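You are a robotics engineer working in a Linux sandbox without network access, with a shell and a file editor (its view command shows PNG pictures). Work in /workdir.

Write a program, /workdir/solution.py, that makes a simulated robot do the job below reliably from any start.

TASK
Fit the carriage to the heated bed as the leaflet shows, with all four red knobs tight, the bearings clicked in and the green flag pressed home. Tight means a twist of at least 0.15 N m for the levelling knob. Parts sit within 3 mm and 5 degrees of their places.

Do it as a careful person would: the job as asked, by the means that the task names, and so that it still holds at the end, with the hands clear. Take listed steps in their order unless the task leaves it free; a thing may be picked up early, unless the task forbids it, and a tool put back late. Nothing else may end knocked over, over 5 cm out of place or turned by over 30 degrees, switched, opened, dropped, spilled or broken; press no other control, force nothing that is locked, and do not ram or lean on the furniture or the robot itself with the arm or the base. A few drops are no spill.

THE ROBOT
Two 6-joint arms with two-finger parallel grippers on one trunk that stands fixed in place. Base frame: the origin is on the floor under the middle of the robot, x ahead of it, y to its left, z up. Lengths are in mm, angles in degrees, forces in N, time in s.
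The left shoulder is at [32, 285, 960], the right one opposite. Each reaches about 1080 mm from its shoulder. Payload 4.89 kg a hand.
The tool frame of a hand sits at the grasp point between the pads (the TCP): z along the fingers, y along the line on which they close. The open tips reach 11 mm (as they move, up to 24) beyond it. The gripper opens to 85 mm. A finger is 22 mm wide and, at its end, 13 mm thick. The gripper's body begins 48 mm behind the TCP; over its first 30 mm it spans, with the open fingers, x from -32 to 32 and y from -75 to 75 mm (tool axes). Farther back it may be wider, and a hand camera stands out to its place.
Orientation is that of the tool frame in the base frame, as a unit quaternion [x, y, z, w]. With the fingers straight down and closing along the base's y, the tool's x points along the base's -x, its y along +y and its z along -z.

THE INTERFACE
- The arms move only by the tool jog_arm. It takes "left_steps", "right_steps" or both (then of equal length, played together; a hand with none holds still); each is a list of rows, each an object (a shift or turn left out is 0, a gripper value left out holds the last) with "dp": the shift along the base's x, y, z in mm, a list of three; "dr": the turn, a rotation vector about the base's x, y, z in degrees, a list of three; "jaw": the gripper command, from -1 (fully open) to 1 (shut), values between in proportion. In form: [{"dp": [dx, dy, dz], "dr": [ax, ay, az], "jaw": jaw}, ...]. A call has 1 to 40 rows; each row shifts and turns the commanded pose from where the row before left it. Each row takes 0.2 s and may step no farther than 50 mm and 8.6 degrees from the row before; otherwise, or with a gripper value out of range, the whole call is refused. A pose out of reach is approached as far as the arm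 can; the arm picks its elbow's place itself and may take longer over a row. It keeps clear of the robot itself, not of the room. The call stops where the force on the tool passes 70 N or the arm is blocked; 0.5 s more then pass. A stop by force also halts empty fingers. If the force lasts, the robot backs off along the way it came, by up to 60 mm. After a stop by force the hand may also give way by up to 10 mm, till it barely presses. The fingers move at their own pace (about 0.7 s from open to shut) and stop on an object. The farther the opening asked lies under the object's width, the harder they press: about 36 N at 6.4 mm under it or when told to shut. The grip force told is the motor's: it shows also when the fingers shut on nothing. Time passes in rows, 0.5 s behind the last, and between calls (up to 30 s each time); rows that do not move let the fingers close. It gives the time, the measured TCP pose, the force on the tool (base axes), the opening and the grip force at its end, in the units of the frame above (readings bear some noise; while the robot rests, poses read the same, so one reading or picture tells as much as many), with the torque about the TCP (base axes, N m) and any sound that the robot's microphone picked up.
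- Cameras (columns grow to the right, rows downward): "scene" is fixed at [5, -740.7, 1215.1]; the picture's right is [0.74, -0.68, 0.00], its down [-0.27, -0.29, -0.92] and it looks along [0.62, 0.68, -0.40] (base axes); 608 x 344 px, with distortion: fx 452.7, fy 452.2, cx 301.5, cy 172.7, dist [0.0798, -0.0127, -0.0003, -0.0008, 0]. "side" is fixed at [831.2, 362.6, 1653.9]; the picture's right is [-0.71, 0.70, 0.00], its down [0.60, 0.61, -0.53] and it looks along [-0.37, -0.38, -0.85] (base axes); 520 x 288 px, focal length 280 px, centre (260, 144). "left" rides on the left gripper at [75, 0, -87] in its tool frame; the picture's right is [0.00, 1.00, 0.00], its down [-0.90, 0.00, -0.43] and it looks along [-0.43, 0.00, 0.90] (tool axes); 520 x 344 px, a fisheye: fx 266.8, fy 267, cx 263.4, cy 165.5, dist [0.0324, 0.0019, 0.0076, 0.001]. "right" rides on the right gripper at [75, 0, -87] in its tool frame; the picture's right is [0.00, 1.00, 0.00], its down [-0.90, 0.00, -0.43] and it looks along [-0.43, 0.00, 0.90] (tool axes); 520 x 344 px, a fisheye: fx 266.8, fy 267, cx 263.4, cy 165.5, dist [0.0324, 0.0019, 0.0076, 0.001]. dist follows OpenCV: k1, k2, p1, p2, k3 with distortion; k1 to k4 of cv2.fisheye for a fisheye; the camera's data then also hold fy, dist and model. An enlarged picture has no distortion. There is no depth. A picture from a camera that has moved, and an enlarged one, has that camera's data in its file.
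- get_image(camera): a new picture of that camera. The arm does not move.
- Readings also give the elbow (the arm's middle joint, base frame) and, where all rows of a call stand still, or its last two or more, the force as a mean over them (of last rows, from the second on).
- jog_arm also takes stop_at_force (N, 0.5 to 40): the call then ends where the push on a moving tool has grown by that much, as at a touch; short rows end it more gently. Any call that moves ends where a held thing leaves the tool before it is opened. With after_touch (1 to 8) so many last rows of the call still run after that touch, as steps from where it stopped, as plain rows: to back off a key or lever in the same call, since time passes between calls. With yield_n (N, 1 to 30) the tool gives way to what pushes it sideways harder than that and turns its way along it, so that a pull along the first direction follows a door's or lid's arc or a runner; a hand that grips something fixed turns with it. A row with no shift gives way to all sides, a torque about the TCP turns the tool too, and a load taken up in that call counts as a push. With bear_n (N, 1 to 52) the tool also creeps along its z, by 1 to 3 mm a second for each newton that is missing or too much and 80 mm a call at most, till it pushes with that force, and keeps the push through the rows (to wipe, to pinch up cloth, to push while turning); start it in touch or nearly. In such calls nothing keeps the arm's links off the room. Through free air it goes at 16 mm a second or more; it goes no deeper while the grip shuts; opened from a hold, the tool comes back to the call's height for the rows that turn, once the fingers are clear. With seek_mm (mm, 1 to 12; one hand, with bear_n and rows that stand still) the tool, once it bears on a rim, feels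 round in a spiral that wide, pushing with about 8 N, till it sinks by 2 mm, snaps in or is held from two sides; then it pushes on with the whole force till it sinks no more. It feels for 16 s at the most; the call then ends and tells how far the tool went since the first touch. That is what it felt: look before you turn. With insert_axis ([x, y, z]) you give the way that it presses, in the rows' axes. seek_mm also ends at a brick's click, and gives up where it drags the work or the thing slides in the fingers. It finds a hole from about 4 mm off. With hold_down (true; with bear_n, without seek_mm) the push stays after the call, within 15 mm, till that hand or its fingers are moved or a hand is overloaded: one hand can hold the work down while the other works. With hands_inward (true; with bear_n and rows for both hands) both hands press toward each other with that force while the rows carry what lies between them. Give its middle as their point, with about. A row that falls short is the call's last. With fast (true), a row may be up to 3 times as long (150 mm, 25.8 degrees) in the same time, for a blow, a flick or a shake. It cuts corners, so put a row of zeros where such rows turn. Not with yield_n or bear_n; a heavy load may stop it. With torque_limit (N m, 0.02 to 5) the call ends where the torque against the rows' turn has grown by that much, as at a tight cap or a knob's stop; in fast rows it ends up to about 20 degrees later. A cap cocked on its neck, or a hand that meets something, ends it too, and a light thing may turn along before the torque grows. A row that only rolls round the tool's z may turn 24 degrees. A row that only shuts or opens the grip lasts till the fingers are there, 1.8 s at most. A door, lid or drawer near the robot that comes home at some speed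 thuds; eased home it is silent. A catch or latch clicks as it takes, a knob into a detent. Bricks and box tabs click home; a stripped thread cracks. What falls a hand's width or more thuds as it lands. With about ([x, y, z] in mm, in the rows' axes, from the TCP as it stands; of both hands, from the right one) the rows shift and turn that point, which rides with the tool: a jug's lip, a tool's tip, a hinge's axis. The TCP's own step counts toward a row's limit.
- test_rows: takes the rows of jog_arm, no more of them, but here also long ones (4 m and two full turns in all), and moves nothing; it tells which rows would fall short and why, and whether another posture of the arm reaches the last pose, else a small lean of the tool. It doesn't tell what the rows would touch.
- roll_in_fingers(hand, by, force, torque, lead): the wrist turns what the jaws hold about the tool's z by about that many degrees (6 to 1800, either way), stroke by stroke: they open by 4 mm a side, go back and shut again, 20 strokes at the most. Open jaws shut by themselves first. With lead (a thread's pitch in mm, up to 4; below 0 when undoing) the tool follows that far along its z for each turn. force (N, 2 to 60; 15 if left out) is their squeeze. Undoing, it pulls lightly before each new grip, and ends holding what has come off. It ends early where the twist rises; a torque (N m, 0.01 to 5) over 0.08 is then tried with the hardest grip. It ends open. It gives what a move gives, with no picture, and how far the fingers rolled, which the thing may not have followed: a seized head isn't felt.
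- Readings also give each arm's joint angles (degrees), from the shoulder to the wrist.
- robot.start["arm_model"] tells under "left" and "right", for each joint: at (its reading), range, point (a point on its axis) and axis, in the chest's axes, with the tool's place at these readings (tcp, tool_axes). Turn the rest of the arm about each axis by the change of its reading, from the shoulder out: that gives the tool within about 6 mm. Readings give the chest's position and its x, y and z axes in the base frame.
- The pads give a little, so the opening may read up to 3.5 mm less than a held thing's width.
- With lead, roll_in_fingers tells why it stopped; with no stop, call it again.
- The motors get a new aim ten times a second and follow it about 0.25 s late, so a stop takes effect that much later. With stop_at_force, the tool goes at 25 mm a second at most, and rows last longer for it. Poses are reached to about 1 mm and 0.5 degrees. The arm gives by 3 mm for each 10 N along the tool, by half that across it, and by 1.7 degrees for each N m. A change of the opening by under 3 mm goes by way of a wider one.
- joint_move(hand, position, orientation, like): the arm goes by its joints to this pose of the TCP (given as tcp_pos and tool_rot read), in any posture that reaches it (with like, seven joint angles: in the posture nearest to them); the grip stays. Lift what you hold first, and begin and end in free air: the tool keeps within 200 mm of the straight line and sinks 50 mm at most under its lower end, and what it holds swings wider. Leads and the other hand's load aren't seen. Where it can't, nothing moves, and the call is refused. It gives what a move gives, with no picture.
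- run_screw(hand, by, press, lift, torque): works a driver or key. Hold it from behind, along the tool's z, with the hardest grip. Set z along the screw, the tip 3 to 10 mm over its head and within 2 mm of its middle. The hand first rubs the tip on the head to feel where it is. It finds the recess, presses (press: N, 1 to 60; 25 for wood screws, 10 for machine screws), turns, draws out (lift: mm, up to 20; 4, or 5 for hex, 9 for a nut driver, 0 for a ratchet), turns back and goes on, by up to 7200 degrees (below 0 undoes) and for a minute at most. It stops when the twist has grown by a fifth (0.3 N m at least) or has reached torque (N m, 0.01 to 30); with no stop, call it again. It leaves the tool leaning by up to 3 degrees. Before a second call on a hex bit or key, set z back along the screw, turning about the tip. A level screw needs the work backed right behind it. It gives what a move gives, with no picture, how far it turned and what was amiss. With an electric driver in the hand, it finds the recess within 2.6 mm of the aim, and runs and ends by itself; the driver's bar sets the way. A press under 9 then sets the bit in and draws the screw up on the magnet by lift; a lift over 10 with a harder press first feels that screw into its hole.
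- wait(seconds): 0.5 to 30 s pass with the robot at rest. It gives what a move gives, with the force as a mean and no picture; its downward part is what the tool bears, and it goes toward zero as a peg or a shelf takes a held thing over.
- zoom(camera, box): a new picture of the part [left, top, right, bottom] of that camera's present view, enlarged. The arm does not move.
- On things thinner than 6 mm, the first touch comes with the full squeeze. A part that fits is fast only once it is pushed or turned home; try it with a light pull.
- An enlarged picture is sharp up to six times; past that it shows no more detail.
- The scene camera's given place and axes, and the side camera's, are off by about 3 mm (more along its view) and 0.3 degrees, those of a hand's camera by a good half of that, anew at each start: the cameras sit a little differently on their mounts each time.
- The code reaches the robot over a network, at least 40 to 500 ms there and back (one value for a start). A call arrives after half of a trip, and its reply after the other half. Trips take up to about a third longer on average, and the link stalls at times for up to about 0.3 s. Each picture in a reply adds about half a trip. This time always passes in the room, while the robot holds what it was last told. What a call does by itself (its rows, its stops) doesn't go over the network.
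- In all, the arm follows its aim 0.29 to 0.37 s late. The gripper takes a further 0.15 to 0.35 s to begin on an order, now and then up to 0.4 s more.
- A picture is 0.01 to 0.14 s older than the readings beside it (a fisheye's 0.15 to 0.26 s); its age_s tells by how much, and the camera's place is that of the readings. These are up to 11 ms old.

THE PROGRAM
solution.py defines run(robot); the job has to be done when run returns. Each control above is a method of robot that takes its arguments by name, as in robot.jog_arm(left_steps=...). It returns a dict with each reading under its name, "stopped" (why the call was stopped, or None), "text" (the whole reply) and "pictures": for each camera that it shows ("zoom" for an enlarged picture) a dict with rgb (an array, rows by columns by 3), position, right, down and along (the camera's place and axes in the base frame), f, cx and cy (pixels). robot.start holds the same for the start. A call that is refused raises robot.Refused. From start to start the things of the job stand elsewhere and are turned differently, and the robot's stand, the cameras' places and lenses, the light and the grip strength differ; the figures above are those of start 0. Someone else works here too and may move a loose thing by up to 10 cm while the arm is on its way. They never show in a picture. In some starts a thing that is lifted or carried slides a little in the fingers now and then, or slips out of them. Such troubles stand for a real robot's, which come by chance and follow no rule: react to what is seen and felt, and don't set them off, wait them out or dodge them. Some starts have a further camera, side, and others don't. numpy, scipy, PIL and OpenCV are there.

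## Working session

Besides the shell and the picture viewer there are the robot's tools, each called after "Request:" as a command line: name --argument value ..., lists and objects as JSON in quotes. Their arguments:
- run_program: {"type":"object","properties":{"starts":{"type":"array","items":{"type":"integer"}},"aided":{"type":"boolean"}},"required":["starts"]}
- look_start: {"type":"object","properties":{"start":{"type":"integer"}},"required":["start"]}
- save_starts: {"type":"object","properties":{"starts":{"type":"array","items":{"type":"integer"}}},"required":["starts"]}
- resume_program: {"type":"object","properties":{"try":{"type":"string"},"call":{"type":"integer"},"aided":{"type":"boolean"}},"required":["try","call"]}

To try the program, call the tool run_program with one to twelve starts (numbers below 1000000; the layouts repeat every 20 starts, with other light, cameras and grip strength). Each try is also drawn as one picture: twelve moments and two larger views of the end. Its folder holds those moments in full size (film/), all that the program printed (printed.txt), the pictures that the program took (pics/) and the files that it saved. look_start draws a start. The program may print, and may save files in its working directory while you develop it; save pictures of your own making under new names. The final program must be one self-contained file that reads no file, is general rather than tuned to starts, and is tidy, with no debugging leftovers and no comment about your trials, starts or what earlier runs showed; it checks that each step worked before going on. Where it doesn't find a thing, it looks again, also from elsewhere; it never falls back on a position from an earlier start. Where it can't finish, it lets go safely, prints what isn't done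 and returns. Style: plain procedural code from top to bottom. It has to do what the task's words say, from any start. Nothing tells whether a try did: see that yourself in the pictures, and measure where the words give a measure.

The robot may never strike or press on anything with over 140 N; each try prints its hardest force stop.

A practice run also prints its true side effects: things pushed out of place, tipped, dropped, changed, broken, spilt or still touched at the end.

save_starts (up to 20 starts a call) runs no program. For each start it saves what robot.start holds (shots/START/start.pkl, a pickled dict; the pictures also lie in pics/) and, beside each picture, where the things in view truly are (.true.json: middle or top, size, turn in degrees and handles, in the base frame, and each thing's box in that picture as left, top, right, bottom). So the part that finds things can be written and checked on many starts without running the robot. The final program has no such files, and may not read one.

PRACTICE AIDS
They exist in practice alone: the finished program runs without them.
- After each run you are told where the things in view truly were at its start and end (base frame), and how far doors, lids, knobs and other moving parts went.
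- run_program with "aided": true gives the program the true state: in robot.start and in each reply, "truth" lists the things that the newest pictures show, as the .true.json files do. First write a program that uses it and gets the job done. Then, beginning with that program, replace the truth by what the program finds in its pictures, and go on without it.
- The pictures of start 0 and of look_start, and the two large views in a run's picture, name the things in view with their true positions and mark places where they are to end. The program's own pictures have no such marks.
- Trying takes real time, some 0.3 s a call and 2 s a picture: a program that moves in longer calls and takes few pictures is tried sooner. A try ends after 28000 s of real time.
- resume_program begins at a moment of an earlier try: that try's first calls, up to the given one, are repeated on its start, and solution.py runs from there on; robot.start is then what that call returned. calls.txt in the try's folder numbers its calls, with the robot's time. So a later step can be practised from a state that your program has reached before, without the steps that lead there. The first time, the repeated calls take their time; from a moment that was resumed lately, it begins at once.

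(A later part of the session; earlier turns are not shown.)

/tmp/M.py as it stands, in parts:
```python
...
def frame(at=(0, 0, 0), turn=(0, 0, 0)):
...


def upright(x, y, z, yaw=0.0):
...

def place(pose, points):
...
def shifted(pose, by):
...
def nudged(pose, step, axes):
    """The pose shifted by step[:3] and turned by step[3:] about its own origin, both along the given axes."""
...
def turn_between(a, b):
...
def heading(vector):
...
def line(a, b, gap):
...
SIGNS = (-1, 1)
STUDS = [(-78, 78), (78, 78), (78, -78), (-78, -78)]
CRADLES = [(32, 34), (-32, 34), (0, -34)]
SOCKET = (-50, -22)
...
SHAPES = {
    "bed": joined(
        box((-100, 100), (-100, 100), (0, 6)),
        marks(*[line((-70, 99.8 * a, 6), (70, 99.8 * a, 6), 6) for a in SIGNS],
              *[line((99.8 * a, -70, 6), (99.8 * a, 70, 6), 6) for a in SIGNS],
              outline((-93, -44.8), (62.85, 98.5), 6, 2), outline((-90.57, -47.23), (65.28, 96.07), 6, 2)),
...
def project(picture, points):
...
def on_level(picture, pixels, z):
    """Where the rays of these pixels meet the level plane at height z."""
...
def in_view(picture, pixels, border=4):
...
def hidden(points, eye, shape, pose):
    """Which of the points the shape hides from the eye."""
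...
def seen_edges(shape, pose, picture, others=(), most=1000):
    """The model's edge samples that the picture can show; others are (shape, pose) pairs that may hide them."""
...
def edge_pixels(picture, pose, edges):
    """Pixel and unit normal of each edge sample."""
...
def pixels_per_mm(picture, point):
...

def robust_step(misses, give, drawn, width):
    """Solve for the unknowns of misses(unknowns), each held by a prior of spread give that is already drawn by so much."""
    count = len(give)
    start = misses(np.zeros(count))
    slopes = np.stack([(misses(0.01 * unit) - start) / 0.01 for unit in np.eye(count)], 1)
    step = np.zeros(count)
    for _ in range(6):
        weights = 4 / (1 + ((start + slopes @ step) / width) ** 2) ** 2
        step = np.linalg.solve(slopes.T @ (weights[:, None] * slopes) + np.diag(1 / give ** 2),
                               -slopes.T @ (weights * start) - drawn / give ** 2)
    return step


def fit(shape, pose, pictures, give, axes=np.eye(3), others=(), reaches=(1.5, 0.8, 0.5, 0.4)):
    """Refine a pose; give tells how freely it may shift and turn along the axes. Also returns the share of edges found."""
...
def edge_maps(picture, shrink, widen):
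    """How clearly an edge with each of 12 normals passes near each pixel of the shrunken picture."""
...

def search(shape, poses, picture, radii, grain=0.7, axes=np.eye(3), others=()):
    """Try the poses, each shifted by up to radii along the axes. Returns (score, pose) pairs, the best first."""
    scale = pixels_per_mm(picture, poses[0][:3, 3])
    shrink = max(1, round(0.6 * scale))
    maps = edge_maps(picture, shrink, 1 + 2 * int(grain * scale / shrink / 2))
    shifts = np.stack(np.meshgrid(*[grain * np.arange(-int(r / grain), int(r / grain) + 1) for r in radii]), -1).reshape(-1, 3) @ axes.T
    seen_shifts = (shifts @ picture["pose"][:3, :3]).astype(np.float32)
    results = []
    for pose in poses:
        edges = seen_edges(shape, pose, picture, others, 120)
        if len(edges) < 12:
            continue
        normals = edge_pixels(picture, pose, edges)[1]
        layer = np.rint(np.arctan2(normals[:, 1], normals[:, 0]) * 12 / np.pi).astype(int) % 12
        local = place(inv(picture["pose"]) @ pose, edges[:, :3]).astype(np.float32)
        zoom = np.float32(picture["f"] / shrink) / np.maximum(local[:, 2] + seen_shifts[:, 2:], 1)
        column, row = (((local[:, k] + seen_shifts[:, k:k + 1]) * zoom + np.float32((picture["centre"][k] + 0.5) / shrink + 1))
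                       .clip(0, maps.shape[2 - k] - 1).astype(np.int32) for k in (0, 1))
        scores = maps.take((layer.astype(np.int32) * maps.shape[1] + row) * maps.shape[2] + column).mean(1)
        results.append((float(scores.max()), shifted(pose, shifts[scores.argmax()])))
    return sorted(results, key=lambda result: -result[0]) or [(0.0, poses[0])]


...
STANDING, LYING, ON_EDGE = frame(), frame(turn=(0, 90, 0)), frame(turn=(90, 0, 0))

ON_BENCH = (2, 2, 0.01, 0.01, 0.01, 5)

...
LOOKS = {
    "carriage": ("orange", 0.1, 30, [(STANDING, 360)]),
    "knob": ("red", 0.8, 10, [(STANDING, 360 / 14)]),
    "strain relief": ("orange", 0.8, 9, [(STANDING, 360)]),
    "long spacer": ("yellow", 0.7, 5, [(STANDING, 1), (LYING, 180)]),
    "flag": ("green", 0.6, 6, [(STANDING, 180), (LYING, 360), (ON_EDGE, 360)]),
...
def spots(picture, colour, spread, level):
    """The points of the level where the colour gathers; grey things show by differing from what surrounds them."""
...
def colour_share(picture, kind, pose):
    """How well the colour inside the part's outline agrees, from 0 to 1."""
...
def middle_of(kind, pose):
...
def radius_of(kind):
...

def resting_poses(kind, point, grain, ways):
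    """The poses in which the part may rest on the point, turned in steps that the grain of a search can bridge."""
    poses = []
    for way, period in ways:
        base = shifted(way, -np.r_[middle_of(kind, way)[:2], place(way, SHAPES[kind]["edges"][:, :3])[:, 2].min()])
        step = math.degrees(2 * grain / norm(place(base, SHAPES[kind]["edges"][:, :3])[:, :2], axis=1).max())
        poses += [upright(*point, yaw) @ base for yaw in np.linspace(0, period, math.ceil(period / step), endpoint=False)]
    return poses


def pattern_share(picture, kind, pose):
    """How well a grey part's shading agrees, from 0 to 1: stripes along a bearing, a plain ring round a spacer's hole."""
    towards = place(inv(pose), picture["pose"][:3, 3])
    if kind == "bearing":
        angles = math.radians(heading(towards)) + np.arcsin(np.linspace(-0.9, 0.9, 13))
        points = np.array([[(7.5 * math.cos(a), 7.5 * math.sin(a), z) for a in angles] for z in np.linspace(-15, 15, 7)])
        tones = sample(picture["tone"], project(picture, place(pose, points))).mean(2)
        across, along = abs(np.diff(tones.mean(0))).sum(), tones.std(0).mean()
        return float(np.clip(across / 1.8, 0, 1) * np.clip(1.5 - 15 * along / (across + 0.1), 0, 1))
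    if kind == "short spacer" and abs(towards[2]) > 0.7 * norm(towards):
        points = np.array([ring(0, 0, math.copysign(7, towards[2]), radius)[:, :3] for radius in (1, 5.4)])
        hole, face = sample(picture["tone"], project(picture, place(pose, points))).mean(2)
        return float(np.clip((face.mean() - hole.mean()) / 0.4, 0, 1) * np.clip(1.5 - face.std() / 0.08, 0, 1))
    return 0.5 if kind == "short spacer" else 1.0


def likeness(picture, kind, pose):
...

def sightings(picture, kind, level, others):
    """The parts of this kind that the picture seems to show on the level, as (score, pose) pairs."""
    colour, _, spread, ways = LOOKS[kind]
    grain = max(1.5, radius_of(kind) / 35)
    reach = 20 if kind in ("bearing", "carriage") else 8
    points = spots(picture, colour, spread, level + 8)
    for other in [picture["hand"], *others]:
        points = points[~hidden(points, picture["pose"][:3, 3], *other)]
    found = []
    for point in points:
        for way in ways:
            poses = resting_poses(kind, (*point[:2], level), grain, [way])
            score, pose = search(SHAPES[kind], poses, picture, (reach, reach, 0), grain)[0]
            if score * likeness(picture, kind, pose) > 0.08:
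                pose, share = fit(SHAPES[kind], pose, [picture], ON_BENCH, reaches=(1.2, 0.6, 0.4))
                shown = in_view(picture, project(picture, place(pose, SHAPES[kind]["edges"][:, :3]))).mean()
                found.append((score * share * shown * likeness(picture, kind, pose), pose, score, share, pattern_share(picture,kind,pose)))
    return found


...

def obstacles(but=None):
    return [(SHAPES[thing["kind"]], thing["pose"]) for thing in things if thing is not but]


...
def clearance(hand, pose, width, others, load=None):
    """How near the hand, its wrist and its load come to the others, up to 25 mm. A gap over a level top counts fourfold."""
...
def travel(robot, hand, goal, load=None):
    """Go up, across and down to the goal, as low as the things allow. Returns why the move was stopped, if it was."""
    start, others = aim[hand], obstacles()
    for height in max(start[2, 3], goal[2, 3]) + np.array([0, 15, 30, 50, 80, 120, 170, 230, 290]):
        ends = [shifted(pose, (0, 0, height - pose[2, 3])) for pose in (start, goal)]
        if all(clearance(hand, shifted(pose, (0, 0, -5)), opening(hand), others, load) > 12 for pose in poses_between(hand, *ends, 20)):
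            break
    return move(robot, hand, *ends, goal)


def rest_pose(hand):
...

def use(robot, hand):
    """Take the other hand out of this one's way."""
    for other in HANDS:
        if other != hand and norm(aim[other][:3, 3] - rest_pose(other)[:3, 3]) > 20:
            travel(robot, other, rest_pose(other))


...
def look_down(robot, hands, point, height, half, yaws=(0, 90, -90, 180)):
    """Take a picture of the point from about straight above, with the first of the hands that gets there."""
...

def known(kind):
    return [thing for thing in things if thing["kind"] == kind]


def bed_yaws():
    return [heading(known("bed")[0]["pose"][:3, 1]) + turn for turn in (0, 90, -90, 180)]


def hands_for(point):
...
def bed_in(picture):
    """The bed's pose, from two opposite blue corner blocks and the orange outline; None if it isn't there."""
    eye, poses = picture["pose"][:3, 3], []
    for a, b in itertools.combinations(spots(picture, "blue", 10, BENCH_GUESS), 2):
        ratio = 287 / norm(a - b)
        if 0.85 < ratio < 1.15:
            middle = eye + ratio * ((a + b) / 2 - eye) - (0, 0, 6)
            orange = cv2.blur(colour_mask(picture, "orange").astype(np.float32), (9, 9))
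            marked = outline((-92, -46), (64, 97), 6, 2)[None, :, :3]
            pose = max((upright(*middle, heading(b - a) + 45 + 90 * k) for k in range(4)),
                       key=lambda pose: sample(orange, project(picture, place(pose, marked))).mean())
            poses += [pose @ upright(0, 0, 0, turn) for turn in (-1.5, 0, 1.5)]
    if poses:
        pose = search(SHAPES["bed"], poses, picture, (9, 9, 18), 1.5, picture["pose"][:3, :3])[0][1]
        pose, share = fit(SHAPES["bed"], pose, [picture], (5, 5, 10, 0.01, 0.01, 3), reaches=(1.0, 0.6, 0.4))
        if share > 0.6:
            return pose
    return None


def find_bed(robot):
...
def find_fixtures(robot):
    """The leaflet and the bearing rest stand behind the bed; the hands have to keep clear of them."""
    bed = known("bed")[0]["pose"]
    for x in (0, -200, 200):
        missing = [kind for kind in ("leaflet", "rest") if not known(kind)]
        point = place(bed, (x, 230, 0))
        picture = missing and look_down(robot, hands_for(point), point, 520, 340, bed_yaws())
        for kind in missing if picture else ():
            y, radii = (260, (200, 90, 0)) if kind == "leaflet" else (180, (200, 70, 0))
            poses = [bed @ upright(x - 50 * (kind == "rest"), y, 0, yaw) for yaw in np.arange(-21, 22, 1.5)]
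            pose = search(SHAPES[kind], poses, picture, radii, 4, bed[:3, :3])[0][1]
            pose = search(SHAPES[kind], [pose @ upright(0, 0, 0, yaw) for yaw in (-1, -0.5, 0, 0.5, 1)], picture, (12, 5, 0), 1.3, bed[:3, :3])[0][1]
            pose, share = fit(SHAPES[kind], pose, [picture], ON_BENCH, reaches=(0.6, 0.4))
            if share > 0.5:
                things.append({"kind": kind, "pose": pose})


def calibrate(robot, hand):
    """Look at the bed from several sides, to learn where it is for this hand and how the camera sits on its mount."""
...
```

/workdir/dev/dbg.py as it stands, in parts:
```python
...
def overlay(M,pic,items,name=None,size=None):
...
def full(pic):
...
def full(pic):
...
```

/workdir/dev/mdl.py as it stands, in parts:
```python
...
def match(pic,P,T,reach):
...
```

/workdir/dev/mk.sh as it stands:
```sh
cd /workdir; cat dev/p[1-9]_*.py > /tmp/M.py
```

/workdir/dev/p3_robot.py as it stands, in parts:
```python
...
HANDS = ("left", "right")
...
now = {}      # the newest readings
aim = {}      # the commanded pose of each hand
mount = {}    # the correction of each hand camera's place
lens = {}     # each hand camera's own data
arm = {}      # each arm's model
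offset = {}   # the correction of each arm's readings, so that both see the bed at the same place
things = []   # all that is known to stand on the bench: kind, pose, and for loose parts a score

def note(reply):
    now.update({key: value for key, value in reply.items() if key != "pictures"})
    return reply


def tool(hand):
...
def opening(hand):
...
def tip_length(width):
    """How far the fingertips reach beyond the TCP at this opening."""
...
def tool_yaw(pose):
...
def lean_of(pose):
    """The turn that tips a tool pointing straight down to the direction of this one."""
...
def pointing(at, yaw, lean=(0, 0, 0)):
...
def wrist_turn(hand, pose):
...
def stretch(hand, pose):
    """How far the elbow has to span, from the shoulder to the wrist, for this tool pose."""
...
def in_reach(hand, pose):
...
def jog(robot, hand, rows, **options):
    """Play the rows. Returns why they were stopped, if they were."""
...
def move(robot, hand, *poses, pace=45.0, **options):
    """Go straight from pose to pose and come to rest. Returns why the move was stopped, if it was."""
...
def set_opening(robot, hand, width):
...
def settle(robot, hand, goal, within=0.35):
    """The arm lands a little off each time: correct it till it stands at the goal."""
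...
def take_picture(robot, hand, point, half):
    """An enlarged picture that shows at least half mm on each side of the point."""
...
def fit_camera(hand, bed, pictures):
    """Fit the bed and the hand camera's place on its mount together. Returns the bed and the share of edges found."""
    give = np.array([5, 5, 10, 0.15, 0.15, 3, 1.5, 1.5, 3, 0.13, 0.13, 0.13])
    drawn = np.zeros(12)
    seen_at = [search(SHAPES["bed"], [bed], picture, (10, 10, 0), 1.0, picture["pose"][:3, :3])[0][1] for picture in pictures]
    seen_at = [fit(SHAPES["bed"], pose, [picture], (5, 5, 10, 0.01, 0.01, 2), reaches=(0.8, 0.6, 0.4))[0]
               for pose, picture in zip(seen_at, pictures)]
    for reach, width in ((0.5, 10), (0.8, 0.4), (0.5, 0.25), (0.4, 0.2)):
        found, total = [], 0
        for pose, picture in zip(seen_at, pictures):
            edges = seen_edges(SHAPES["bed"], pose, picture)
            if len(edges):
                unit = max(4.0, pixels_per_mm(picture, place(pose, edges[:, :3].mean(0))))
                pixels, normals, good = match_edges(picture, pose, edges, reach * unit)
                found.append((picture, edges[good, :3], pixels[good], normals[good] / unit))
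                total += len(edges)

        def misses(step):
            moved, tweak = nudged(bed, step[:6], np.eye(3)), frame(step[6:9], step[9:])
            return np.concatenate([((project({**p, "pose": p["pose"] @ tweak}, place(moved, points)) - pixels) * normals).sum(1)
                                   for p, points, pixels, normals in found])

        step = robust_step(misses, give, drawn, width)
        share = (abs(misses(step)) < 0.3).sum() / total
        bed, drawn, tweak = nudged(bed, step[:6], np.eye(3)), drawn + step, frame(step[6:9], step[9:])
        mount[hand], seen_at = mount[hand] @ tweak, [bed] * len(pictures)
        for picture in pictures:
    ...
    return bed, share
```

```bash
cd /workdir; python3 - <<'E'
def sub(f,a,b):
    s=open(f).read(); assert a in s,(f,a); open(f,'w').write(s.replace(a,b))
sub('dev/p4_find.py','''        return float(np.clip(across / 1.8, 0, 1) * np.clip(1.5 - 15 * along / (across + 0.1), 0, 1))''','''        return float(np.clip((across - 3 * along - 0.3) / 0.8, 0, 1))''')
s=open('dev/p4_find.py').read(); i=s.index('def sightings')
s=s[:i]+'''def resting_match(picture, kind, point, reach, grain):
    """The best match of the part, resting near the point, as a (score, pose) pair."""
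    matches = []
    for way in LOOKS[kind][3]:
        score, pose = search(SHAPES[kind], resting_poses(kind, point, grain, way), [picture], (reach, reach, 0), grain)[0]
        if score * likeness(picture, kind, pose) < 0.05:
            matches.append((0.0, pose))
            continue
        pose, share = fit(SHAPES[kind], pose, [picture], ON_BENCH, reaches=(0.8 * grain, 0.6, 0.4))
        shown = in_view(picture, project(picture, place(pose, SHAPES[kind]["edges"][:, :3]))).mean()
        matches.append((score * share * shown * likeness(picture, kind, pose), pose))
    return max(matches, key=lambda match: match[0])


def top_of(kind, pose):
    return place(pose, SHAPES[kind]["edges"][:, :3])[:, 2].max()


def raised_match(pictures, kind, resting):
    """The best match of a part that may lie on something or lean on it; resting is how it looks in the first picture."""
    middle, eye = middle_of(kind, resting), pictures[0]["pose"][:3, 3]
    slant = min(11.0, 300 / radius_of(kind))
    turns = [slant * k * resting[:3, axis] for axis in range(3) if abs(resting[2, axis]) < 0.5 and (kind not in ROUND or kind == "knob" or
             abs(resting[2, 2]) > 0.5 or axis != 2) for k in (-2, -1, 1, 2)]
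    poses = [frame(middle + (eye - middle) * lift / (eye[2] - middle[2]), turn) @ shifted(resting, -middle)
             for lift in (0, 4, 8, 13, 19, 28) for turn in [(0, 0, 0), *turns]]
    fits = [fit(SHAPES[kind], pose, pictures, (2, 2, 3, 5, 5, 5), reaches=(1.2, 0.8, 0.5, 0.4))[::-1]
            for _, pose in search(SHAPES[kind], poses, pictures, (4, 4, 0), 1.0)[:4]]
    return max(fits, key=lambda match: match[0])
'''
s=s.replace('''def resting_poses(kind, point, grain, ways):
    """The poses in which the part may rest on the point, turned in steps that the grain of a search can bridge."""
    poses = []
    for way, period in ways:
        base = shifted(way, -np.r_[middle_of(kind, way)[:2], place(way, SHAPES[kind]["edges"][:, :3])[:, 2].min()])
        step = math.degrees(2 * grain / norm(place(base, SHAPES[kind]["edges"][:, :3])[:, :2], axis=1).max())
        poses += [upright(*point, yaw) @ base for yaw in np.linspace(0, period, math.ceil(period / step), endpoint=False)]
    return poses
''','''def resting_poses(kind, point, grain, way):
    """The poses of the part resting this way on the point, turned in steps that the grain of a search can bridge."""
    base, period = way
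    base = shifted(base, -np.r_[middle_of(kind, base)[:2], place(base, SHAPES[kind]["edges"][:, :3])[:, 2].min()])
    step = math.degrees(2 * grain / norm(place(base, SHAPES[kind]["edges"][:, :3])[:, :2], axis=1).max())
    return [upright(*point, yaw) @ base for yaw in np.linspace(0, period, math.ceil(period / step), endpoint=False)]
''')
s=s.replace('ON_BENCH = (2','ROUND = ("knob", "long spacer", "short spacer", "bearing")\nON_BENCH = (2')
open('dev/p4_find.py','w').write(s)

s=open('dev/p2_fit.py').read(); i=s.index('def search')
s=s[:i]+'''def edge_scores(shape, pose, picture, shifts, grain, others):
    """How clearly the picture shows the shape's edges at the pose, for each of the shifts."""
    edges = seen_edges(shape, pose, picture, others, 120)
    if len(edges) < 12:
        return np.zeros(len(shifts))
    scale = pixels_per_mm(picture, pose[:3, 3])
    shrink = max(1, round(0.6 * scale))
    maps = edge_maps(picture, shrink, 1 + 2 * int(grain * scale / shrink / 2))
    normals = edge_pixels(picture, pose, edges)[1]
    layer = np.rint(np.arctan2(normals[:, 1], normals[:, 0]) * 12 / np.pi).astype(np.int32) % 12
    local = place(inv(picture["pose"]) @ pose, edges[:, :3]).astype(np.float32)
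    shifts = (shifts @ picture["pose"][:3, :3]).astype(np.float32)
    zoom = np.float32(picture["f"] / shrink) / np.maximum(local[:, 2] + shifts[:, 2:], 1)
    column, row = (((local[:, k] + shifts[:, k:k + 1]) * zoom + np.float32((picture["centre"][k] + 0.5) / shrink + 1))
                   .clip(0, maps.shape[2 - k] - 1).astype(np.int32) for k in (0, 1))
    return maps.take((layer * maps.shape[1] + row) * maps.shape[2] + column).mean(1)


def search(shape, poses, pictures, radii, grain=0.7, axes=np.eye(3), others=()):
    """Try the poses, each shifted by up to radii along the axes. Returns (score, pose) pairs, the best first."""
    steps = [grain * np.arange(-int(radius / grain), int(radius / grain) + 1) for radius in radii]
    shifts = np.stack(np.meshgrid(*steps), -1).reshape(-1, 3) @ axes.T
    results = []
    for pose in poses:
        scores = np.mean([edge_scores(shape, pose, picture, shifts, grain, others) for picture in pictures], 0)
        results.append((float(scores.max()), shifted(pose, shifts[scores.argmax()]) if scores.any() else pose))
    return sorted(results, key=lambda result: -result[0])
'''
open('dev/p2_fit.py','w').write(s)
sub('dev/p3_robot.py','[bed], picture, (10','[bed], [picture], (10')
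sub('dev/p3_robot.py','''things = []   # all that is known to stand on the bench: kind, pose, and for loose parts a score''','''things = []   # what stands in its place or has been fitted: kind and pose
parts = []    # the loose parts that were seen: kind, pose and score
sounds = []   # what was heard''')
sub('dev/p3_robot.py','''    return reply

''','''    sounds.extend(line for line in reply["text"].splitlines() if line.startswith("heard"))
    return reply

''')
s=open('dev/p5_move.py').read()
s=s.replace('poses, picture, (9','poses, [picture], (9').replace('poses, picture, radii','poses, [picture], radii').replace('1)], picture, (12','1)], [picture], (12')
s=s.replace('''def obstacles(but=None):
    return [(SHAPES[thing["kind"]], thing["pose"]) for thing in things if thing is not but]
''','''COUNTS = {"carriage": 1, "knob": 4, "strain relief": 1, "long spacer": 3, "flag": 1, "short spacer": 1, "bearing": 3}


def known(kind):
    return [thing for thing in things if thing["kind"] == kind]


def likely(kind):
    """The most likely loose parts of this kind, as many as are still to be fitted."""
    return sorted((part for part in parts if part["kind"] == kind), key=lambda part: -part["score"])[:COUNTS[kind] - len(known(kind))]


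def obstacles(but=None):
    return [(SHAPES[thing["kind"]], thing["pose"]) for thing in sum(map(likely, COUNTS), things) if thing is not but]
''').replace('''def known(kind):
    return [thing for thing in things if thing["kind"] == kind]


def bed_yaws''','def bed_yaws')
s=s.replace('''    start, others = aim[hand], obstacles()
''','''    start = aim[hand]
    others = obstacles() + [(SHAPES["bench"], shifted(bench["pose"], (0, 0, 25))) for bench in known("bench")]
''')
s=s.replace('''            use(robot, hand)
            travel(robot, hand, pose)
            return take''','''            use(robot, hand)
            travel(robot, hand, pose)
            return take''')
s+='''

def take_stock(picture):
    """Replace what is known of the loose parts in this picture by what it shows."""
    bed, eye = known("bed")[0]["pose"], picture["pose"][:3, 3]
    parts[:] = [part for part in parts
                if not in_view(picture, project(picture, place(part["pose"], SHAPES[part["kind"]]["edges"][:, :3])), 20).all()]
    for kind in (kind for kind in COUNTS if len(known(kind)) < COUNTS[kind]):
        colour, _, spread, _ = LOOKS[kind]
        points = spots(picture, colour, spread, bed[2, 3] + 8)
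        points = points[(abs(place(inv(bed), points)[:, :2] - (-40, 170)) < (440, 350)).all(1)]
        for shape, pose in [picture["hand"]] + [(SHAPES[thing["kind"]], thing["pose"]) for thing in known("leaflet") + known(kind)]:
            points = points[~hidden(points, eye, shape, pose)]
        for point in points:
            reach = 20 if kind in ("bearing", "carriage") else 8
            score, pose = resting_match(picture, kind, (*point[:2], bed[2, 3]), reach, max(1.5, radius_of(kind) / 35))
            score *= 0.4 ** sum(miss == kind and norm(at - middle_of(kind, pose)[:2]) < 12 for miss, at in misses)
            rivals = [part for part in parts
                      if part["kind"] == kind and norm(middle_of(kind, part["pose"]) - middle_of(kind, pose)) < max(14, 0.6 * radius_of(kind))]
            if score > max([0.06] + [part["score"] for part in rivals]):
                forget(*rivals)
                parts.append({"kind": kind, "pose": pose, "score": score})


def forget(*gone):
    parts[:] = [part for part in parts if not any(part is other for other in gone)]


def look_at(robot, point, height=400):
    picture = look_down(robot, hands_for(point), point, height, 0.44 * height, bed_yaws())
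    if picture:
        take_stock(picture)


def bench_points(shift=0):
    return [place(known("bed")[0]["pose"], (x + shift, y + shift, 0))
            for x, y in ((-270, -30), (-270, 220), (0, 220), (0, -30), (270, -30), (270, 220))]


def look_for(robot, kind, near):
    """Look the bench over, beginning near the point, till a part of this kind is known."""
    for shift, height in ((0, 400), (50, 330), (-50, 360)):
        for point in sorted(bench_points(shift), key=lambda point: norm(point - near)):
            if any(part["score"] > (0.1 if shift else 0.22) for part in likely(kind)):
                return
            look_at(robot, point, height)


def locate(part, pictures):
    """Measure a part in a picture from above and, if there is one, in a second from aside. False if it isn't there."""
    kind, level = part["kind"], known("bench")[0]["pose"][2, 3]
    point = on_level(pictures[0], project(pictures[0], middle_of(kind, part["pose"])), level + 8)
    grain = max(1.0, radius_of(kind) / 50)
    resting = resting_match(pictures[0], kind, (*point[:2], level), 16, grain)[1]
    share, pose = raised_match(pictures, kind, resting)
    if top_of(kind, pose) - top_of(kind, resting) < 3:
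        pose = search(SHAPES[kind], [resting], pictures[-1:], (3, 3, 0), 0.5)[0][1]
    pose, share = fit(SHAPES[kind], pose, pictures[-1:], ON_BENCH, reaches=(0.8, 0.5, 0.4))
    if share * max(likeness(picture, kind, pose) for picture in pictures) < 0.3:
        return False
    part["pose"] = pose
    return True
'''
open('dev/p5_move.py','w').write(s)
sub('dev/p3_robot.py','sounds = []   #','misses = []   # the kinds and places of parts that a closer look did not confirm\nsounds = []   #')
sub('dev/p2_fit.py','def robust_step(misses, give','def robust_step(errors, give')
s=open('dev/p2_fit.py').read().replace('misses(','errors('); open('dev/p2_fit.py','w').write(s)
s=open('dev/p3_robot.py').read().replace('misses(','errors(').replace('robust_step(misses','robust_step(errors'); open('dev/p3_robot.py','w').write(s)
s=open('dev/p2_fit.py').read().replace('robust_step(misses','robust_step(errors'); open('dev/p2_fit.py','w').write(s)
E
cat > dev/p6_grasp.py <<'E'


# ---------------------------------------------------------------- grasping

# the point between the pads, how far below it the fingertips reach (deepest and least), and the width along each closing axis
GRIPS = {
    "strain relief": ((12, 6, 12), (3.2, 1), {1: 14}),
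    "short spacer": ((0, 0, 0), (4.5, -1), {1: 16}),
    "long spacer": ((0, 0, 0), (6, -1), {1: 16}),
    "carriage": ((0, 0, 15), (6, 2), {0: 36}),
    "knob": ((0, 0, 0), (3.2, 0), {1: 40}),
    "bearing": ((0, 0, 0), (4.8, 2.5), {1: 15}),
    "flag": ((0, 0, 16), (5, 1), {0: 10, 1: 18}),
}


def unspun(kind, held):
    """How a round part is turned about its axis doesn't matter: take its y along the closing line."""
    if kind not in ROUND:
        return held
    return held @ upright(0, 0, 0, heading(held[1, :2]) - 90)


def like_seats(kind, seat):
    """The seat in all the turns that the part's symmetry allows."""
    if kind in ROUND:
        return [seat @ upright(0, 0, 0, spin) @ frame(turn=(flip, 0, 0)) for spin in range(0, 360, 15) for flip in (0, 180)]
    return [seat, seat @ upright(0, 0, 0, 180)] if kind == "flag" else [seat]


def grasp_poses(part):
    """The ways to take hold of the part, as (cost, tool pose, width) triples."""
    kind, pose = part["kind"], part["pose"]
    point, depths, widths = GRIPS[kind]
    closings = [(sign * pose[:3, axis], width) for axis, width in widths.items() for sign in SIGNS]
    if kind in ROUND:
        level = pose @ upright(0, 0, 0, heading(pose[2, :2]))
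        standing = abs(pose[2, 2]) > 0.85
        closings = [((level @ upright(0, 0, 0, spin))[:3, 1], widths[1]) for spin in range(0, 360, 15 if standing else 180)]
        depths = depths if standing else (5.5, 2.5)
    for closing, width in (item for item in closings if abs(item[0][2]) < 0.55):
        across = np.cross(closing, (0, 0, -1)) / math.hypot(*closing[:2])
        square = frame(place(pose, point))
        square[:3, :3] = np.c_[across, closing, np.cross(across, closing)]
        for pitch, (rank, depth), aside in itertools.product((0, 10, -10, 20, -20, 32, -32, 45, -45), enumerate(np.linspace(*depths, 3)), (0, 4, -4)):
            a = math.radians(pitch)
            bite = (depth - 11 * abs(math.sin(a)) + aside * math.sin(a)) / math.cos(a)
            if bite > -4:
                yield (1.5 * rank + 0.6 * abs(aside) + 0.05 * abs(pitch), square @ frame(turn=(0, pitch, 0)) @ frame((aside, 0, bite - tip_length(width))), width)


def pose_cost(hand, pose):
    if not in_reach(hand, pose) or norm(lean_of(pose)) > 62:
        return math.inf
    return 0.1 * norm(lean_of(pose)) + abs(wrist_turn(hand, pose)) / 150 + max(0, stretch(hand, pose) - 760) / 30


def crowding(hand, pose, width, others):
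    gap = clearance(hand, pose, width, others)
    return math.inf if gap < 0.8 else 0.7 * max(0, 6 - gap) + 0.05 * (25 - gap)


def plan_release(hand, kind, held, width, seat):
    """The best of the like seats for a part held this way, as a (cost, seat) pair."""
    back, best = inv(unspun(kind, held)), (math.inf, seat)
    options = [(pose_cost(hand, option @ back), option) for option in like_seats(kind, seat) if (option @ back)[2, 2] < -0.45]
    for cost, option in sorted(options, key=lambda item: item[0]):
        if cost >= best[0]:
            break
        best = min(best, (cost + crowding(hand, option @ back, width + 6, obstacles()), option), key=lambda item: item[0])
    return best


def plan_grasp(part, seat, hands):
    """The best grasp that also lets the part be set on its seat; None if there is none."""
    kind, others, own = part["kind"], obstacles(part), [(SHAPES[part["kind"]], part["pose"])]
    options = [(cost + pose_cost(hand, pose) + norm(aim[hand][:3, 3] - pose[:3, 3]) / 400 + norm(turn_between(aim[hand], pose)) / 300, hand, pose, width)
               for cost, pose, width in grasp_poses(part) for hand in hands]
    best, releases = {"cost": math.inf}, {}
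    for cost, hand, pose, width in sorted(options, key=lambda option: option[0]):
        if cost + min([release[0] for release in releases.values()], default=0) - 3 >= best["cost"] or cost == math.inf:
            break
        held = inv(pose) @ part["pose"]
        key = (hand, (unspun(kind, held).round(1) + 0.0).tobytes())
        if key not in releases:
            releases[key] = plan_release(hand, kind, held, width, seat)
        for extra, spare in ((0, 11), (1.5, 6)):
            total = cost + extra + releases[key][0]
            if total < best["cost"] and clearance(hand, pose, width + spare, own) > 0.8:
                total += crowding(hand, pose, width + spare, others)
                if total < best["cost"]:
                    best = {"cost": total, "kind": kind, "hand": hand, "pose": pose, "held": held, "width": width, "open": width + spare}
    return best if "hand" in best else None


def holds(load):
    return abs(opening(load["hand"]) - load["width"] + 0.7) < 2.6


def picture_of(robot, hand, kind, pose):
    return take_picture(robot, hand, middle_of(kind, pose), radius_of(kind) + 10)


def between_fingers(picture, load):
    """Where the picture shows the part in the tool's frame, also if it has slid; None if it isn't there."""
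    kind, at = load["kind"], picture["hand"][1]
    shape, axes, pose = SHAPES[kind], at[:3, :3], at @ load["held"]
    steady = search(shape, [pose], [picture], (3, 2, 0), 0.5, axes)[0][1]
    steady, share = fit(shape, steady, [picture], (2, 2, 0.15, 0.5, 1, 1.5), axes, reaches=(1.0, 0.6, 0.4, 0.4))
    slant = min(4.0, 120 / radius_of(kind))
    pivot = at @ frame((0, 0, tip_length(load["width"]) - 6))
    poses = [pivot @ frame(turn=(0, slant * k, 0)) @ inv(pivot) @ pose for k in range(-5, 6)]
    slid = max((fit(shape, start, [picture], (2, 1, 2, 1, 4, 1.5), axes, reaches=(1.0, 0.6, 0.4, 0.4))
                for _, start in search(shape, poses, [picture], (7, 1, 7), 1.0, axes)[:3]), key=lambda item: item[1])
    pose, share = slid if slid[1] > share + 0.1 else (steady, share)
    return inv(at) @ pose if share * colour_share(picture, kind, pose) > 0.45 else None


def pick_up(robot, part, seat):
    """Look at the part from above and from aside, and take it. Returns the load, or None."""
    kind, point = part["kind"], middle_of(part["kind"], part["pose"])
    above = look_down(robot, hands_for(point), point, 160 + 1.2 * radius_of(kind), 1.1 * radius_of(kind) + 28, bed_yaws())
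    if not above or not locate(part, [above]):
        misses.append((kind, point[:2]))
        return None
    load = plan_grasp(part, seat, HANDS)
    if not load:
        misses.append((kind, point[:2]))
        return None
    hand = load["hand"]
    use(robot, hand)
    set_opening(robot, hand, load["open"])
    travel(robot, hand, shifted(load["pose"], (0, 0, 48)))
    load = locate(part, [above, picture_of(robot, hand, kind, part["pose"])]) and plan_grasp(part, seat, [hand])
    if not load:
        return None
    if abs(opening(hand) - load["open"]) > 2:
        set_opening(robot, hand, load["open"])
    travel(robot, hand, shifted(load["pose"], (0, 0, 48)))
    forget(part)
    blocked = move(robot, hand, shifted(load["pose"], (0, 0, 6)), pace=5, stop_at_force=5)
    if not blocked:
        load["held"] = inv(tool(hand)) @ part["pose"]
        picture = picture_of(robot, hand, kind, part["pose"])
        pose = search(SHAPES[kind], [part["pose"]], [picture], (2.5, 2.5, 0), 0.5)[0][1]
        pose, share = fit(SHAPES[kind], pose, [picture], ON_BENCH, reaches=(0.8, 0.5, 0.4))
        if share * colour_share(picture, kind, pose) > 0.4:
            goal = shifted(load["pose"], middle_of(kind, pose) - middle_of(kind, part["pose"]))
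            move(robot, hand, shifted(aim[hand], goal[:3, 3] - tool(hand)[:3, 3]), pace=3, stop_at_force=5)
            if norm(tool(hand)[:3, 3] - goal[:3, 3]) < 2.5:
                load.update(held=inv(tool(hand)) @ pose, home=tool(hand))
                load["held"][1, 3] -= place(load["held"], GRIPS[kind][0])[1]
                set_opening(robot, hand, 0)
                if holds(load):
                    move(robot, hand, shifted(aim[hand], (0, 0, 12)), pace=3)
                    move(robot, hand, shifted(aim[hand], (0, 0, 30)), pace=10)
                    return load
                set_opening(robot, hand, load["open"])
    move(robot, hand, shifted(aim[hand], (0, 0, 48)), pace=10)
    return None


def let_go(robot, load):
    """Ease the push off first, so that the arm doesn't spring back while the fingers open."""
    hand = load["hand"]
    for _ in range(5):
        jog(robot, hand, [{}, {}])
        push = now[hand + "_mean force"][2]
        if push < 2:
            break
        move(robot, hand, shifted(aim[hand], (0, 0, 0.25 * (push - 1))), pace=1.5)
    set_opening(robot, hand, load["width"] + 6)
    move(robot, hand, shifted(aim[hand], (0, 0, 20)), pace=5)
    move(robot, hand, shifted(aim[hand], (0, 0, 30)), pace=15)


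def put_back(robot, load):
    hand = load["hand"]
    move(robot, hand, shifted(aim[hand], (0, 0, 40)), pace=5)
    travel(robot, hand, shifted(load["home"], (0, 0, 40)), load)
    move(robot, hand, shifted(load["home"], (0, 0, -2)), pace=2, stop_at_force=4)
    let_go(robot, load)
E
cat > dev/p7_fit.py <<'E'


# ---------------------------------------------------------------- fitting the parts

# the part, what it is fitted to, and its seat there
STEPS = [
    ("strain relief", "bed", upright(-69, 79, 6)),
    ("short spacer", "bed", upright(*STUDS[0], 17)),
    *[("long spacer", "bed", upright(*stud, 15)) for stud in STUDS[1:]],
    ("carriage", "bed", upright(0, 0, 24)),
    *[("knob", "bed", upright(*STUDS[k], 33.5)) for k in (0, 2, 1, 3)],
    *[("bearing", "carriage", upright(*at, 13.2) @ LYING) for at in CRADLES],
    ("flag", "carriage", upright(*SOCKET, 4.6)),
]

# how high over its seat a part first meets what it goes onto, how high it stays when it is pushed on, and the push
FITS = {"strain relief": (36, 0, 8), "short spacer": (32, 0, 8), "long spacer": (36, 0, 8), "carriage": (18, 0, 10),
        "knob": (14, 4.7, 8), "bearing": (10, 0, 8), "flag": (8.4, 0, 17)}
TIGHT = 0.28


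def measure_base(robot, hand, base, point, others=()):
    """The bed can shift a little in its blocks, and the carriage on its studs: measure it anew from where the hand is."""
    picture = take_picture(robot, hand, point, 115 if base["kind"] == "bed" else 60)
    others = [*others, *[(SHAPES[thing["kind"]], thing["pose"]) for thing in things if thing["kind"] in COUNTS and thing is not base]]
    pose = search(SHAPES[base["kind"]], [base["pose"]], [picture], (1.5, 1.5, 0), 0.5, others=others)[0][1]
    pose, share = fit(SHAPES[base["kind"]], pose, [picture], (0.5, 0.5, 0.1, 0.005, 0.005, 0.1), others=others, reaches=(0.8, 0.5, 0.4))
    if share > 0.5:
        base["pose"] = pose


def push_down(robot, hand, goal, force):
    """Returns how far above the goal the hand was stopped."""
    move(robot, hand, shifted(aim[hand], (0, 0, goal[2, 3] - tool(hand)[2, 3] - 2 - 0.35 * force)), pace=1.5, stop_at_force=force)
    return tool(hand)[2, 3] - goal[2, 3]


def insert(robot, load, base, seat):
    """Bring the load over its seat, measure both, and push it on. False if it won't go on or is lost."""
    kind, hand = load["kind"], load["hand"]
    meets, stays, force = FITS[kind]
    for attempt in range(4):
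        for _ in range(3):
            cost, chosen = plan_release(hand, kind, load["held"], load["width"], base["pose"] @ shifted(seat, (0, 0, stays)))
            if cost == math.inf or not holds(load):
                return False
            chosen = inv(base["pose"]) @ chosen
            over = shifted(base["pose"] @ chosen @ inv(unspun(kind, load["held"])), (0, 0, meets - stays + 6))
            travel(robot, hand, over, load) if norm(over[:2, 3] - aim[hand][:2, 3]) > 8 else move(robot, hand, over, pace=4)
            held = between_fingers(picture_of(robot, hand, kind, tool(hand) @ load["held"]), load) if holds(load) else None
            if held is None:
                return False
            load["held"] = held
            measure_base(robot, hand, base, place(base["pose"], seat[:3, 3]), [(SHAPES[kind], tool(hand) @ held)])
            goal = base["pose"] @ chosen @ inv(unspun(kind, held))
            if norm(goal[:2, 3] - over[:2, 3]) < 3:
                break
        settle(robot, hand, shifted(goal, (0, 0, meets - stays + 3)), 0.25)
        sounds.clear()
        if push_down(robot, hand, goal, force) > 1.8 and holds(load):
            jog(robot, hand, [{}] * 3, bear_n=10, seek_mm=3, insert_axis=[0, 0, -1])
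            aim[hand] = tool(hand)
            if tool(hand)[2, 3] - goal[2, 3] > 1.8:
                push_down(robot, hand, goal, force)
        if tool(hand)[2, 3] - goal[2, 3] < 1.8:
            return holds(load)
    return False


def roll(robot, hand, step, count, sink=0.0, **options):
    """Turn the hand about the vertical in count steps. Returns why it was stopped, if it was."""
    aim[hand] = nudged(aim[hand], np.array([0, 0, -sink, 0, 0, step]) * count, np.eye(3))
    return jog(robot, hand, [{"dp": [0, 0, -sink], "dr": [0, 0, step]}] * count + [{}, {}], **options)


def tighten(robot, load, seat):
    """Screw the held knob down, stroke by stroke, till it takes the twist."""
    hand = load["hand"]
    middle = np.r_[(tool(hand) @ load["held"])[:2, 3], seat[2, 3] - 2.5 + tip_length(40)]
    for _ in range(14):
        set_opening(robot, hand, 48)
        move(robot, hand, shifted(aim[hand], (0, 0, 15)), pace=15)
        start = pointing(middle, 0)
        start = pointing(middle, 150 - wrist_turn(hand, start))
        move(robot, hand, pointing(middle + (0, 0, 16), tool_yaw(aim[hand])))
        back = wrist_turn(hand, start) - wrist_turn(hand, aim[hand])
        roll(robot, hand, back / math.ceil(abs(back) / 24 + 0.01), math.ceil(abs(back) / 24 + 0.01))
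        move(robot, hand, start, pace=5, stop_at_force=8)
        settle(robot, hand, start, 0.5)
        set_opening(robot, hand, 0)
        if not holds(load):
            return False
        if roll(robot, hand, -24, 12, 0.09, torque_limit=0.15):
            while abs(now[hand + "_moment"][2]) < TIGHT and wrist_turn(hand, aim[hand]) > -160:
                roll(robot, hand, -3, 1)
            if abs(now[hand + "_moment"][2]) >= TIGHT:
                return True
    return False


def seated(robot, hand, kind, seat):
    """Where a picture shows the part on its seat; None if it isn't home."""
    shape, others = SHAPES[kind], [(SHAPES[thing["kind"]], thing["pose"]) for thing in things]
    for again in (False, True):
        picture = (look_down(robot, HANDS if hand == "left" else HANDS[::-1], middle_of(kind, seat), 160 + 1.2 * radius_of(kind), radius_of(kind) + 10, bed_yaws())
                   if again else picture_of(robot, hand, kind, seat))
        if picture:
            poses = [seat @ upright(0, 0, 0, spin) for spin in (np.arange(0, 25, 3.0) if kind == "knob" else [0])]
            pose = search(shape, poses, [picture], (1, 1, 6), 0.5, others=others)[0][1]
            pose, share = fit(shape, pose, [picture], (0.3, 0.3, 1, 0.2, 0.2, 1), others=others, reaches=(0.8, 0.5, 0.4))
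            if share * colour_share(picture, kind, pose) > 0.4 and norm(pose[:3, 3] - seat[:3, 3]) < 2:
                return pose
    return None


def fit_part(robot, kind, base, seat):
    """Fetch a part of this kind and fit it; after a mishap, find it again and start over."""
    near = base["pose"][:3, 3]
    for _ in range(10):
        look_for(robot, kind, near)
        if not likely(kind):
            return False
        part = max(likely(kind), key=lambda part: min(part["score"], 0.25) - norm(part["pose"][:3, 3] - near) / 5000)
        near = np.r_[part["pose"][:2, 3], base["pose"][2, 3] * 0 + known("bench")[0]["pose"][2, 3]]
        load = pick_up(robot, part, base["pose"] @ shifted(seat, (0, 0, FITS[kind][1])))
        forget(part)
        if load:
            if insert(robot, load, base, seat):
                done = kind != "knob" or tighten(robot, load, base["pose"] @ seat)
                let_go(robot, load)
                done = done and not any("pop" in sound for sound in sounds)
                pose = seated(robot, load["hand"], kind, base["pose"] @ seat) if done else None
                if pose is not None:
                    things.append({"kind": kind, "pose": pose})
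                    return True
            elif opening(load["hand"]) > 3:
                put_back(robot, load)
            near[:2] = tool(load["hand"])[:2, 3]
        look_at(robot, near)
    return False


def prepare(robot):
    """Find the bed and what stands round it, and tune both arms to it. Returns what is amiss, if anything."""
    if not find_bed(robot):
        return "the heated bed was not found"
    find_fixtures(robot)
    for hand in HANDS[::-1]:
        bed = calibrate(robot, hand)
        bed = calibrate(robot, hand) if bed is None else bed
        if bed is None:
            return "the heated bed could not be measured"
        if hand == "right":
            for kind in ("bench", "bed"):
                known(kind)[0]["pose"] = bed
        offset[hand] = known("bed")[0]["pose"] @ inv(bed)
        aim[hand] = offset[hand] @ aim[hand]
    for point in bench_points():
        look_at(robot, point)
    return None


def run(robot):
    note(robot.start)
    for hand in HANDS:
        offset[hand], mount[hand] = np.eye(4), np.eye(4)
        aim[hand], lens[hand], arm[hand] = tool(hand), robot.start["pictures"][hand], robot.start["arm_model"][hand]
    amiss = prepare(robot)
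    todo = list(STEPS)
    while todo and not amiss:
        kind, base, seat = todo[0]
        if fit_part(robot, kind, known(base)[0], seat):
            todo.pop(0)
        else:
            amiss = f"the {kind} could not be fitted"
    for hand in HANDS:
        travel(robot, hand, rest_pose(hand))
    print(f"Not done: {amiss}. Still to be fitted: {', '.join(step[0] for step in todo)}." if amiss else "All parts are fitted.")
E
sh dev/mk.sh; cat > /tmp/t.py <<'E'
import sys,time; sys.path[:0]=['/tmp','/workdir/dev']
import M
from M import *
from dbg import *
NAME={'bed carriage':'carriage','levelling knob':'knob','end stop flag':'flag','linear bearing':'bearing'}
for f in sorted(glob.glob('/workdir/runs/01[345]_start*/survey.pkl'))[int(sys.argv[1])::2]:
    d=pickle.load(open(f,'rb')); tr=d['truth']; s=int(f[-13:-11])
    st=pickle.load(open(f'/workdir/shots/{s-20}/start.pkl','rb')); note(st)
    for h in HANDS: offset[h]=np.eye(4); arm[h]=st['arm_model'][h]; aim[h]=tool(h)
    things[:]=d['things']; parts.clear(); t0=time.time()
    for p in d['pics'][d['n'][1]:d['n'][2]]: take_stock(full(p[0]))
    out=f"{s} {time.time()-t0:.0f}s n={len(parts)} "
    for k in COUNTS:
        T=[t for t in tr if NAME.get(t['name'],t['name'])==k]
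        e=[min(norm(middle_of(k,p['pose'])[:2]-t['centre'][:2]) for t in T) for p in likely(k)]
        if len(e)<COUNTS[k] or max(e)>6: out+=f' BAD {k} {np.round(e)}'
    L=[t for n in ('short spacer','linear bearing','end stop flag','strain relief') for t in tr if t['name']==n]
    for t,p in zip(L,d['pics'][d['n'][2]:]):
        k=NAME.get(t['name'],t['name']); p=full(p[0]); part=min([q for q in parts if q['kind']==k],key=lambda q:norm(middle_of(k,q['pose'])-t['centre']))
        t0=time.time(); ok=locate(part,[p]); t1=time.time()
        sh=fit(SHAPES[k],part['pose'],[p],ON_BENCH,reaches=(.4,))[1]
        step=[x for x in STEPS if x[0]==k][0]; bed=things[2]['pose']; n=len(things)
        if step[1]=='carriage': things.append({'kind':'carriage','pose':bed@upright(0,0,24)})
        if k=='short spacer': things.append({'kind':'strain relief','pose':bed@STEPS[0][2]})
        g=plan_grasp(part,known(step[1])[0]['pose']@step[2],HANDS); del things[n:]
        out+=f"| {k[:2]}{'' if ok else ' NO'} {sh:.2f} {likeness(p,k,part['pose']):.1f} dz{top_of(k,part['pose'])-t['foot_top_z'][1]:.0f} {t1-t0:.0f}+{time.time()-t1:.0f}s "+(f"c{g['cost']:.0f}L{norm(lean_of(g['pose'])):.0f}" if g else 'NOPLAN')
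    print(out)
E
(OMP_NUM_THREADS=1 timeout 550 python3 -u /tmp/t.py 0 & OMP_NUM_THREADS=1 timeout 550 python3 -u /tmp/t.py 1; wait)
```

```text
21 27s n=70 | sh 0.56 1.0 dz1 1+12s c4L0| be 0.54 1.0 dz1 1+19s NOPLAN| be 0.64 1.0 dz6 1+9s c7L10| be 0.68 1.0 dz5 1+5s c6L0| fl 0.52 1.0 dz19 1+3s c4L10| st 0.89 1.0 dz1 1+1s c3L0
20 28s n=69 | sh 0.58 1.0 dz1 1+14s c4L0| be 0.53 1.0 dz4 0+8s c8L10| be 0.55 1.0 dz1 1+5s c6L0| be 0.73 1.0 dz1 0+20s c9L0| fl 0.45 1.0 dz13 1+5s c5L20| st 0.94 1.0 dz1 1+1s c5L0
22 25s n=72 | sh 0.48 1.0 dz0 1+14s c5L0| be 0.75 1.0 dz4 0+4s c6L0| be 0.51 0.7 dz4 0+4s c7L0| be 0.56 1.0 dz0 1+6s c6L0| fl 0.49 1.0 dz14 1+3s c5L20| st 0.89 1.0 dz0 1+1s c3L0
23 29s n=72 | sh 0.49 1.0 dz2 1+13s c4L0| be 0.63 1.0 dz2 1+40s c23L32| be 0.59 1.0 dz33 1+4s c6L0| be 0.61 1.0 dz15 1+11s c7L10| fl 0.68 1.0 dz15 1+3s c4L1| st 0.85 1.0 dz2 1+1s c3L0
27 31s n=72 | sh 0.48 1.0 dz1 1+12s c4L0| be 0.78 1.0 dz5 1+25s c11L10| be 0.56 1.0 dz1 1+34s NOPLAN| be 0.75 1.0 dz0 1+23s c9L0| fl 0.54 1.0 dz23 1+1s c2L1| st 0.95 1.0 dz1 0+0s c4L0
28 33s n=78 | sh 0.61 1.0 dz1 1+15s c4L0| be 0.58 1.0 dz-4 1+31s c19L32| be 0.44 1.0 dz1 1+4s c10L10| be 0.55 1.0 dz1 1+11s c11L0| fl 0.62 1.0 dz15 1+1s c3L2| st 0.86 1.0 dz1 0+0s NOPLAN
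33 16s n=69 | sh 0.49 1.0 dz-0 0+6s c4L0| be 0.57 1.0 dz-1 0+16s c16L10| be 0.79 0.8 dz-0 0+1s c6L0| be 0.60 1.0 dz-0 0+2s c5L0| fl 0.53 1.0 dz17 1+1s c4L10| st 0.88 1.0 dz-0 0+0s c5L0
30 19s n=87 | sh 0.59 1.0 dz1 0+7s c5L0| be 0.77 1.0 dz1 0+19s c19L20| be 0.73 1.0 dz1 0+2s c5L0| be 0.50 1.0 dz1 0+3s c8L10| fl 0.52 1.0 dz4 1+1s c3L1| st 0.84 1.0 dz1 1+1s c4L0
35 19s n=67 | sh 0.57 1.0 dz1 1+8s c5L0| be 0.83 1.0 dz-2 0+3s c6L0| be 0.74 1.0 dz4 0+2s c6L0| be 0.81 1.0 dz2 0+13s c10L0| fl 0.57 1.0 dz20 1+2s c4L10| st 0.89 1.0 dz1 1+0s c3L0
34 20s n=70 | sh 0.45 1.0 dz-0 0+8s c5L0| be 0.44 0.8 dz2 0+6s c7L0| be 0.49 1.0 dz-2 1+20s NOPLAN| be 0.61 1.0 dz5 0+10s c10L10| fl 0.94 1.0 dz-0 1+1s c3L0| st 0.86 1.0 dz-0 1+0s c3L0
39 17s n=85 | sh 0.48 1.0 dz1 0+6s c5L0| be 0.79 1.0 dz4 0+16s c11L20| be 0.84 1.0 dz1 0+18s c8L0| be 0.79 1.0 dz1 1+3s c5L0| fl 0.47 1.0 dz19 1+3s c4L10| st 0.93 1.0 dz1 1+1s c4L0
37 16s n=70 | sh 0.49 1.0 dz0 0+10s c5L0| be 0.86 1.0 dz-1 1+16s c9L0| be 0.71 1.0 dz0 1+2s c6L0| be 0.69 1.0 dz3 1+4s c6L0| fl 0.85 1.0 dz0 1+1s c3L0| st 0.96 1.0 dz0 1+1s c4L0
```

```bash
cd /workdir; cat > /tmp/t2.py <<'E'
import sys,time; sys.path[:0]=['/tmp','/workdir/dev']
import M
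from M import *
from dbg import *
NAME={'bed carriage':'carriage','levelling knob':'knob','end stop flag':'flag','linear bearing':'bearing'}
ims=[]
for s,i in ((21,4),(20,4),(22,4),(27,4),(34,4),(21,0),(21,1),(27,2),(34,2),(28,5),(23,2),(23,1)):
    d=pickle.load(open(glob.glob(f'/workdir/runs/01[345]_start{s}/survey.pkl')[0],'rb')); tr=d['truth']; things[:]=d['things']
    L=[t for n in ('short spacer','linear bearing','end stop flag','strain relief') for t in tr if t['name']==n]
    t=L[i]; p=full(d['pics'][d['n'][2]+i][0]); k=NAME.get(t['name'],t['name'])
    sc,T=resting_match(p,k,(*t['centre'][:2],740),16,1.0); sh,R=raised_match([p],k,T)
    im=overlay(M,p,[(k,T,(255,255,0)),(k,R,(0,0,255))])
    if i==4 or i==0: im=im[130:390,130:390]
    im=cv2.resize(im,(260,260),interpolation=cv2.INTER_AREA); cv2.putText(im,f'{s} {sc:.2f} {sh:.2f}',(2,12),0,.45,(0,255,255)); ims.append(im)
cv2.imwrite('/tmp/m.png',np.vstack([np.hstack(ims[i:i+4]) for i in range(0,12,4)]))
E
timeout 300 python3 /tmp/t2.py
```

```text
(no output)
```

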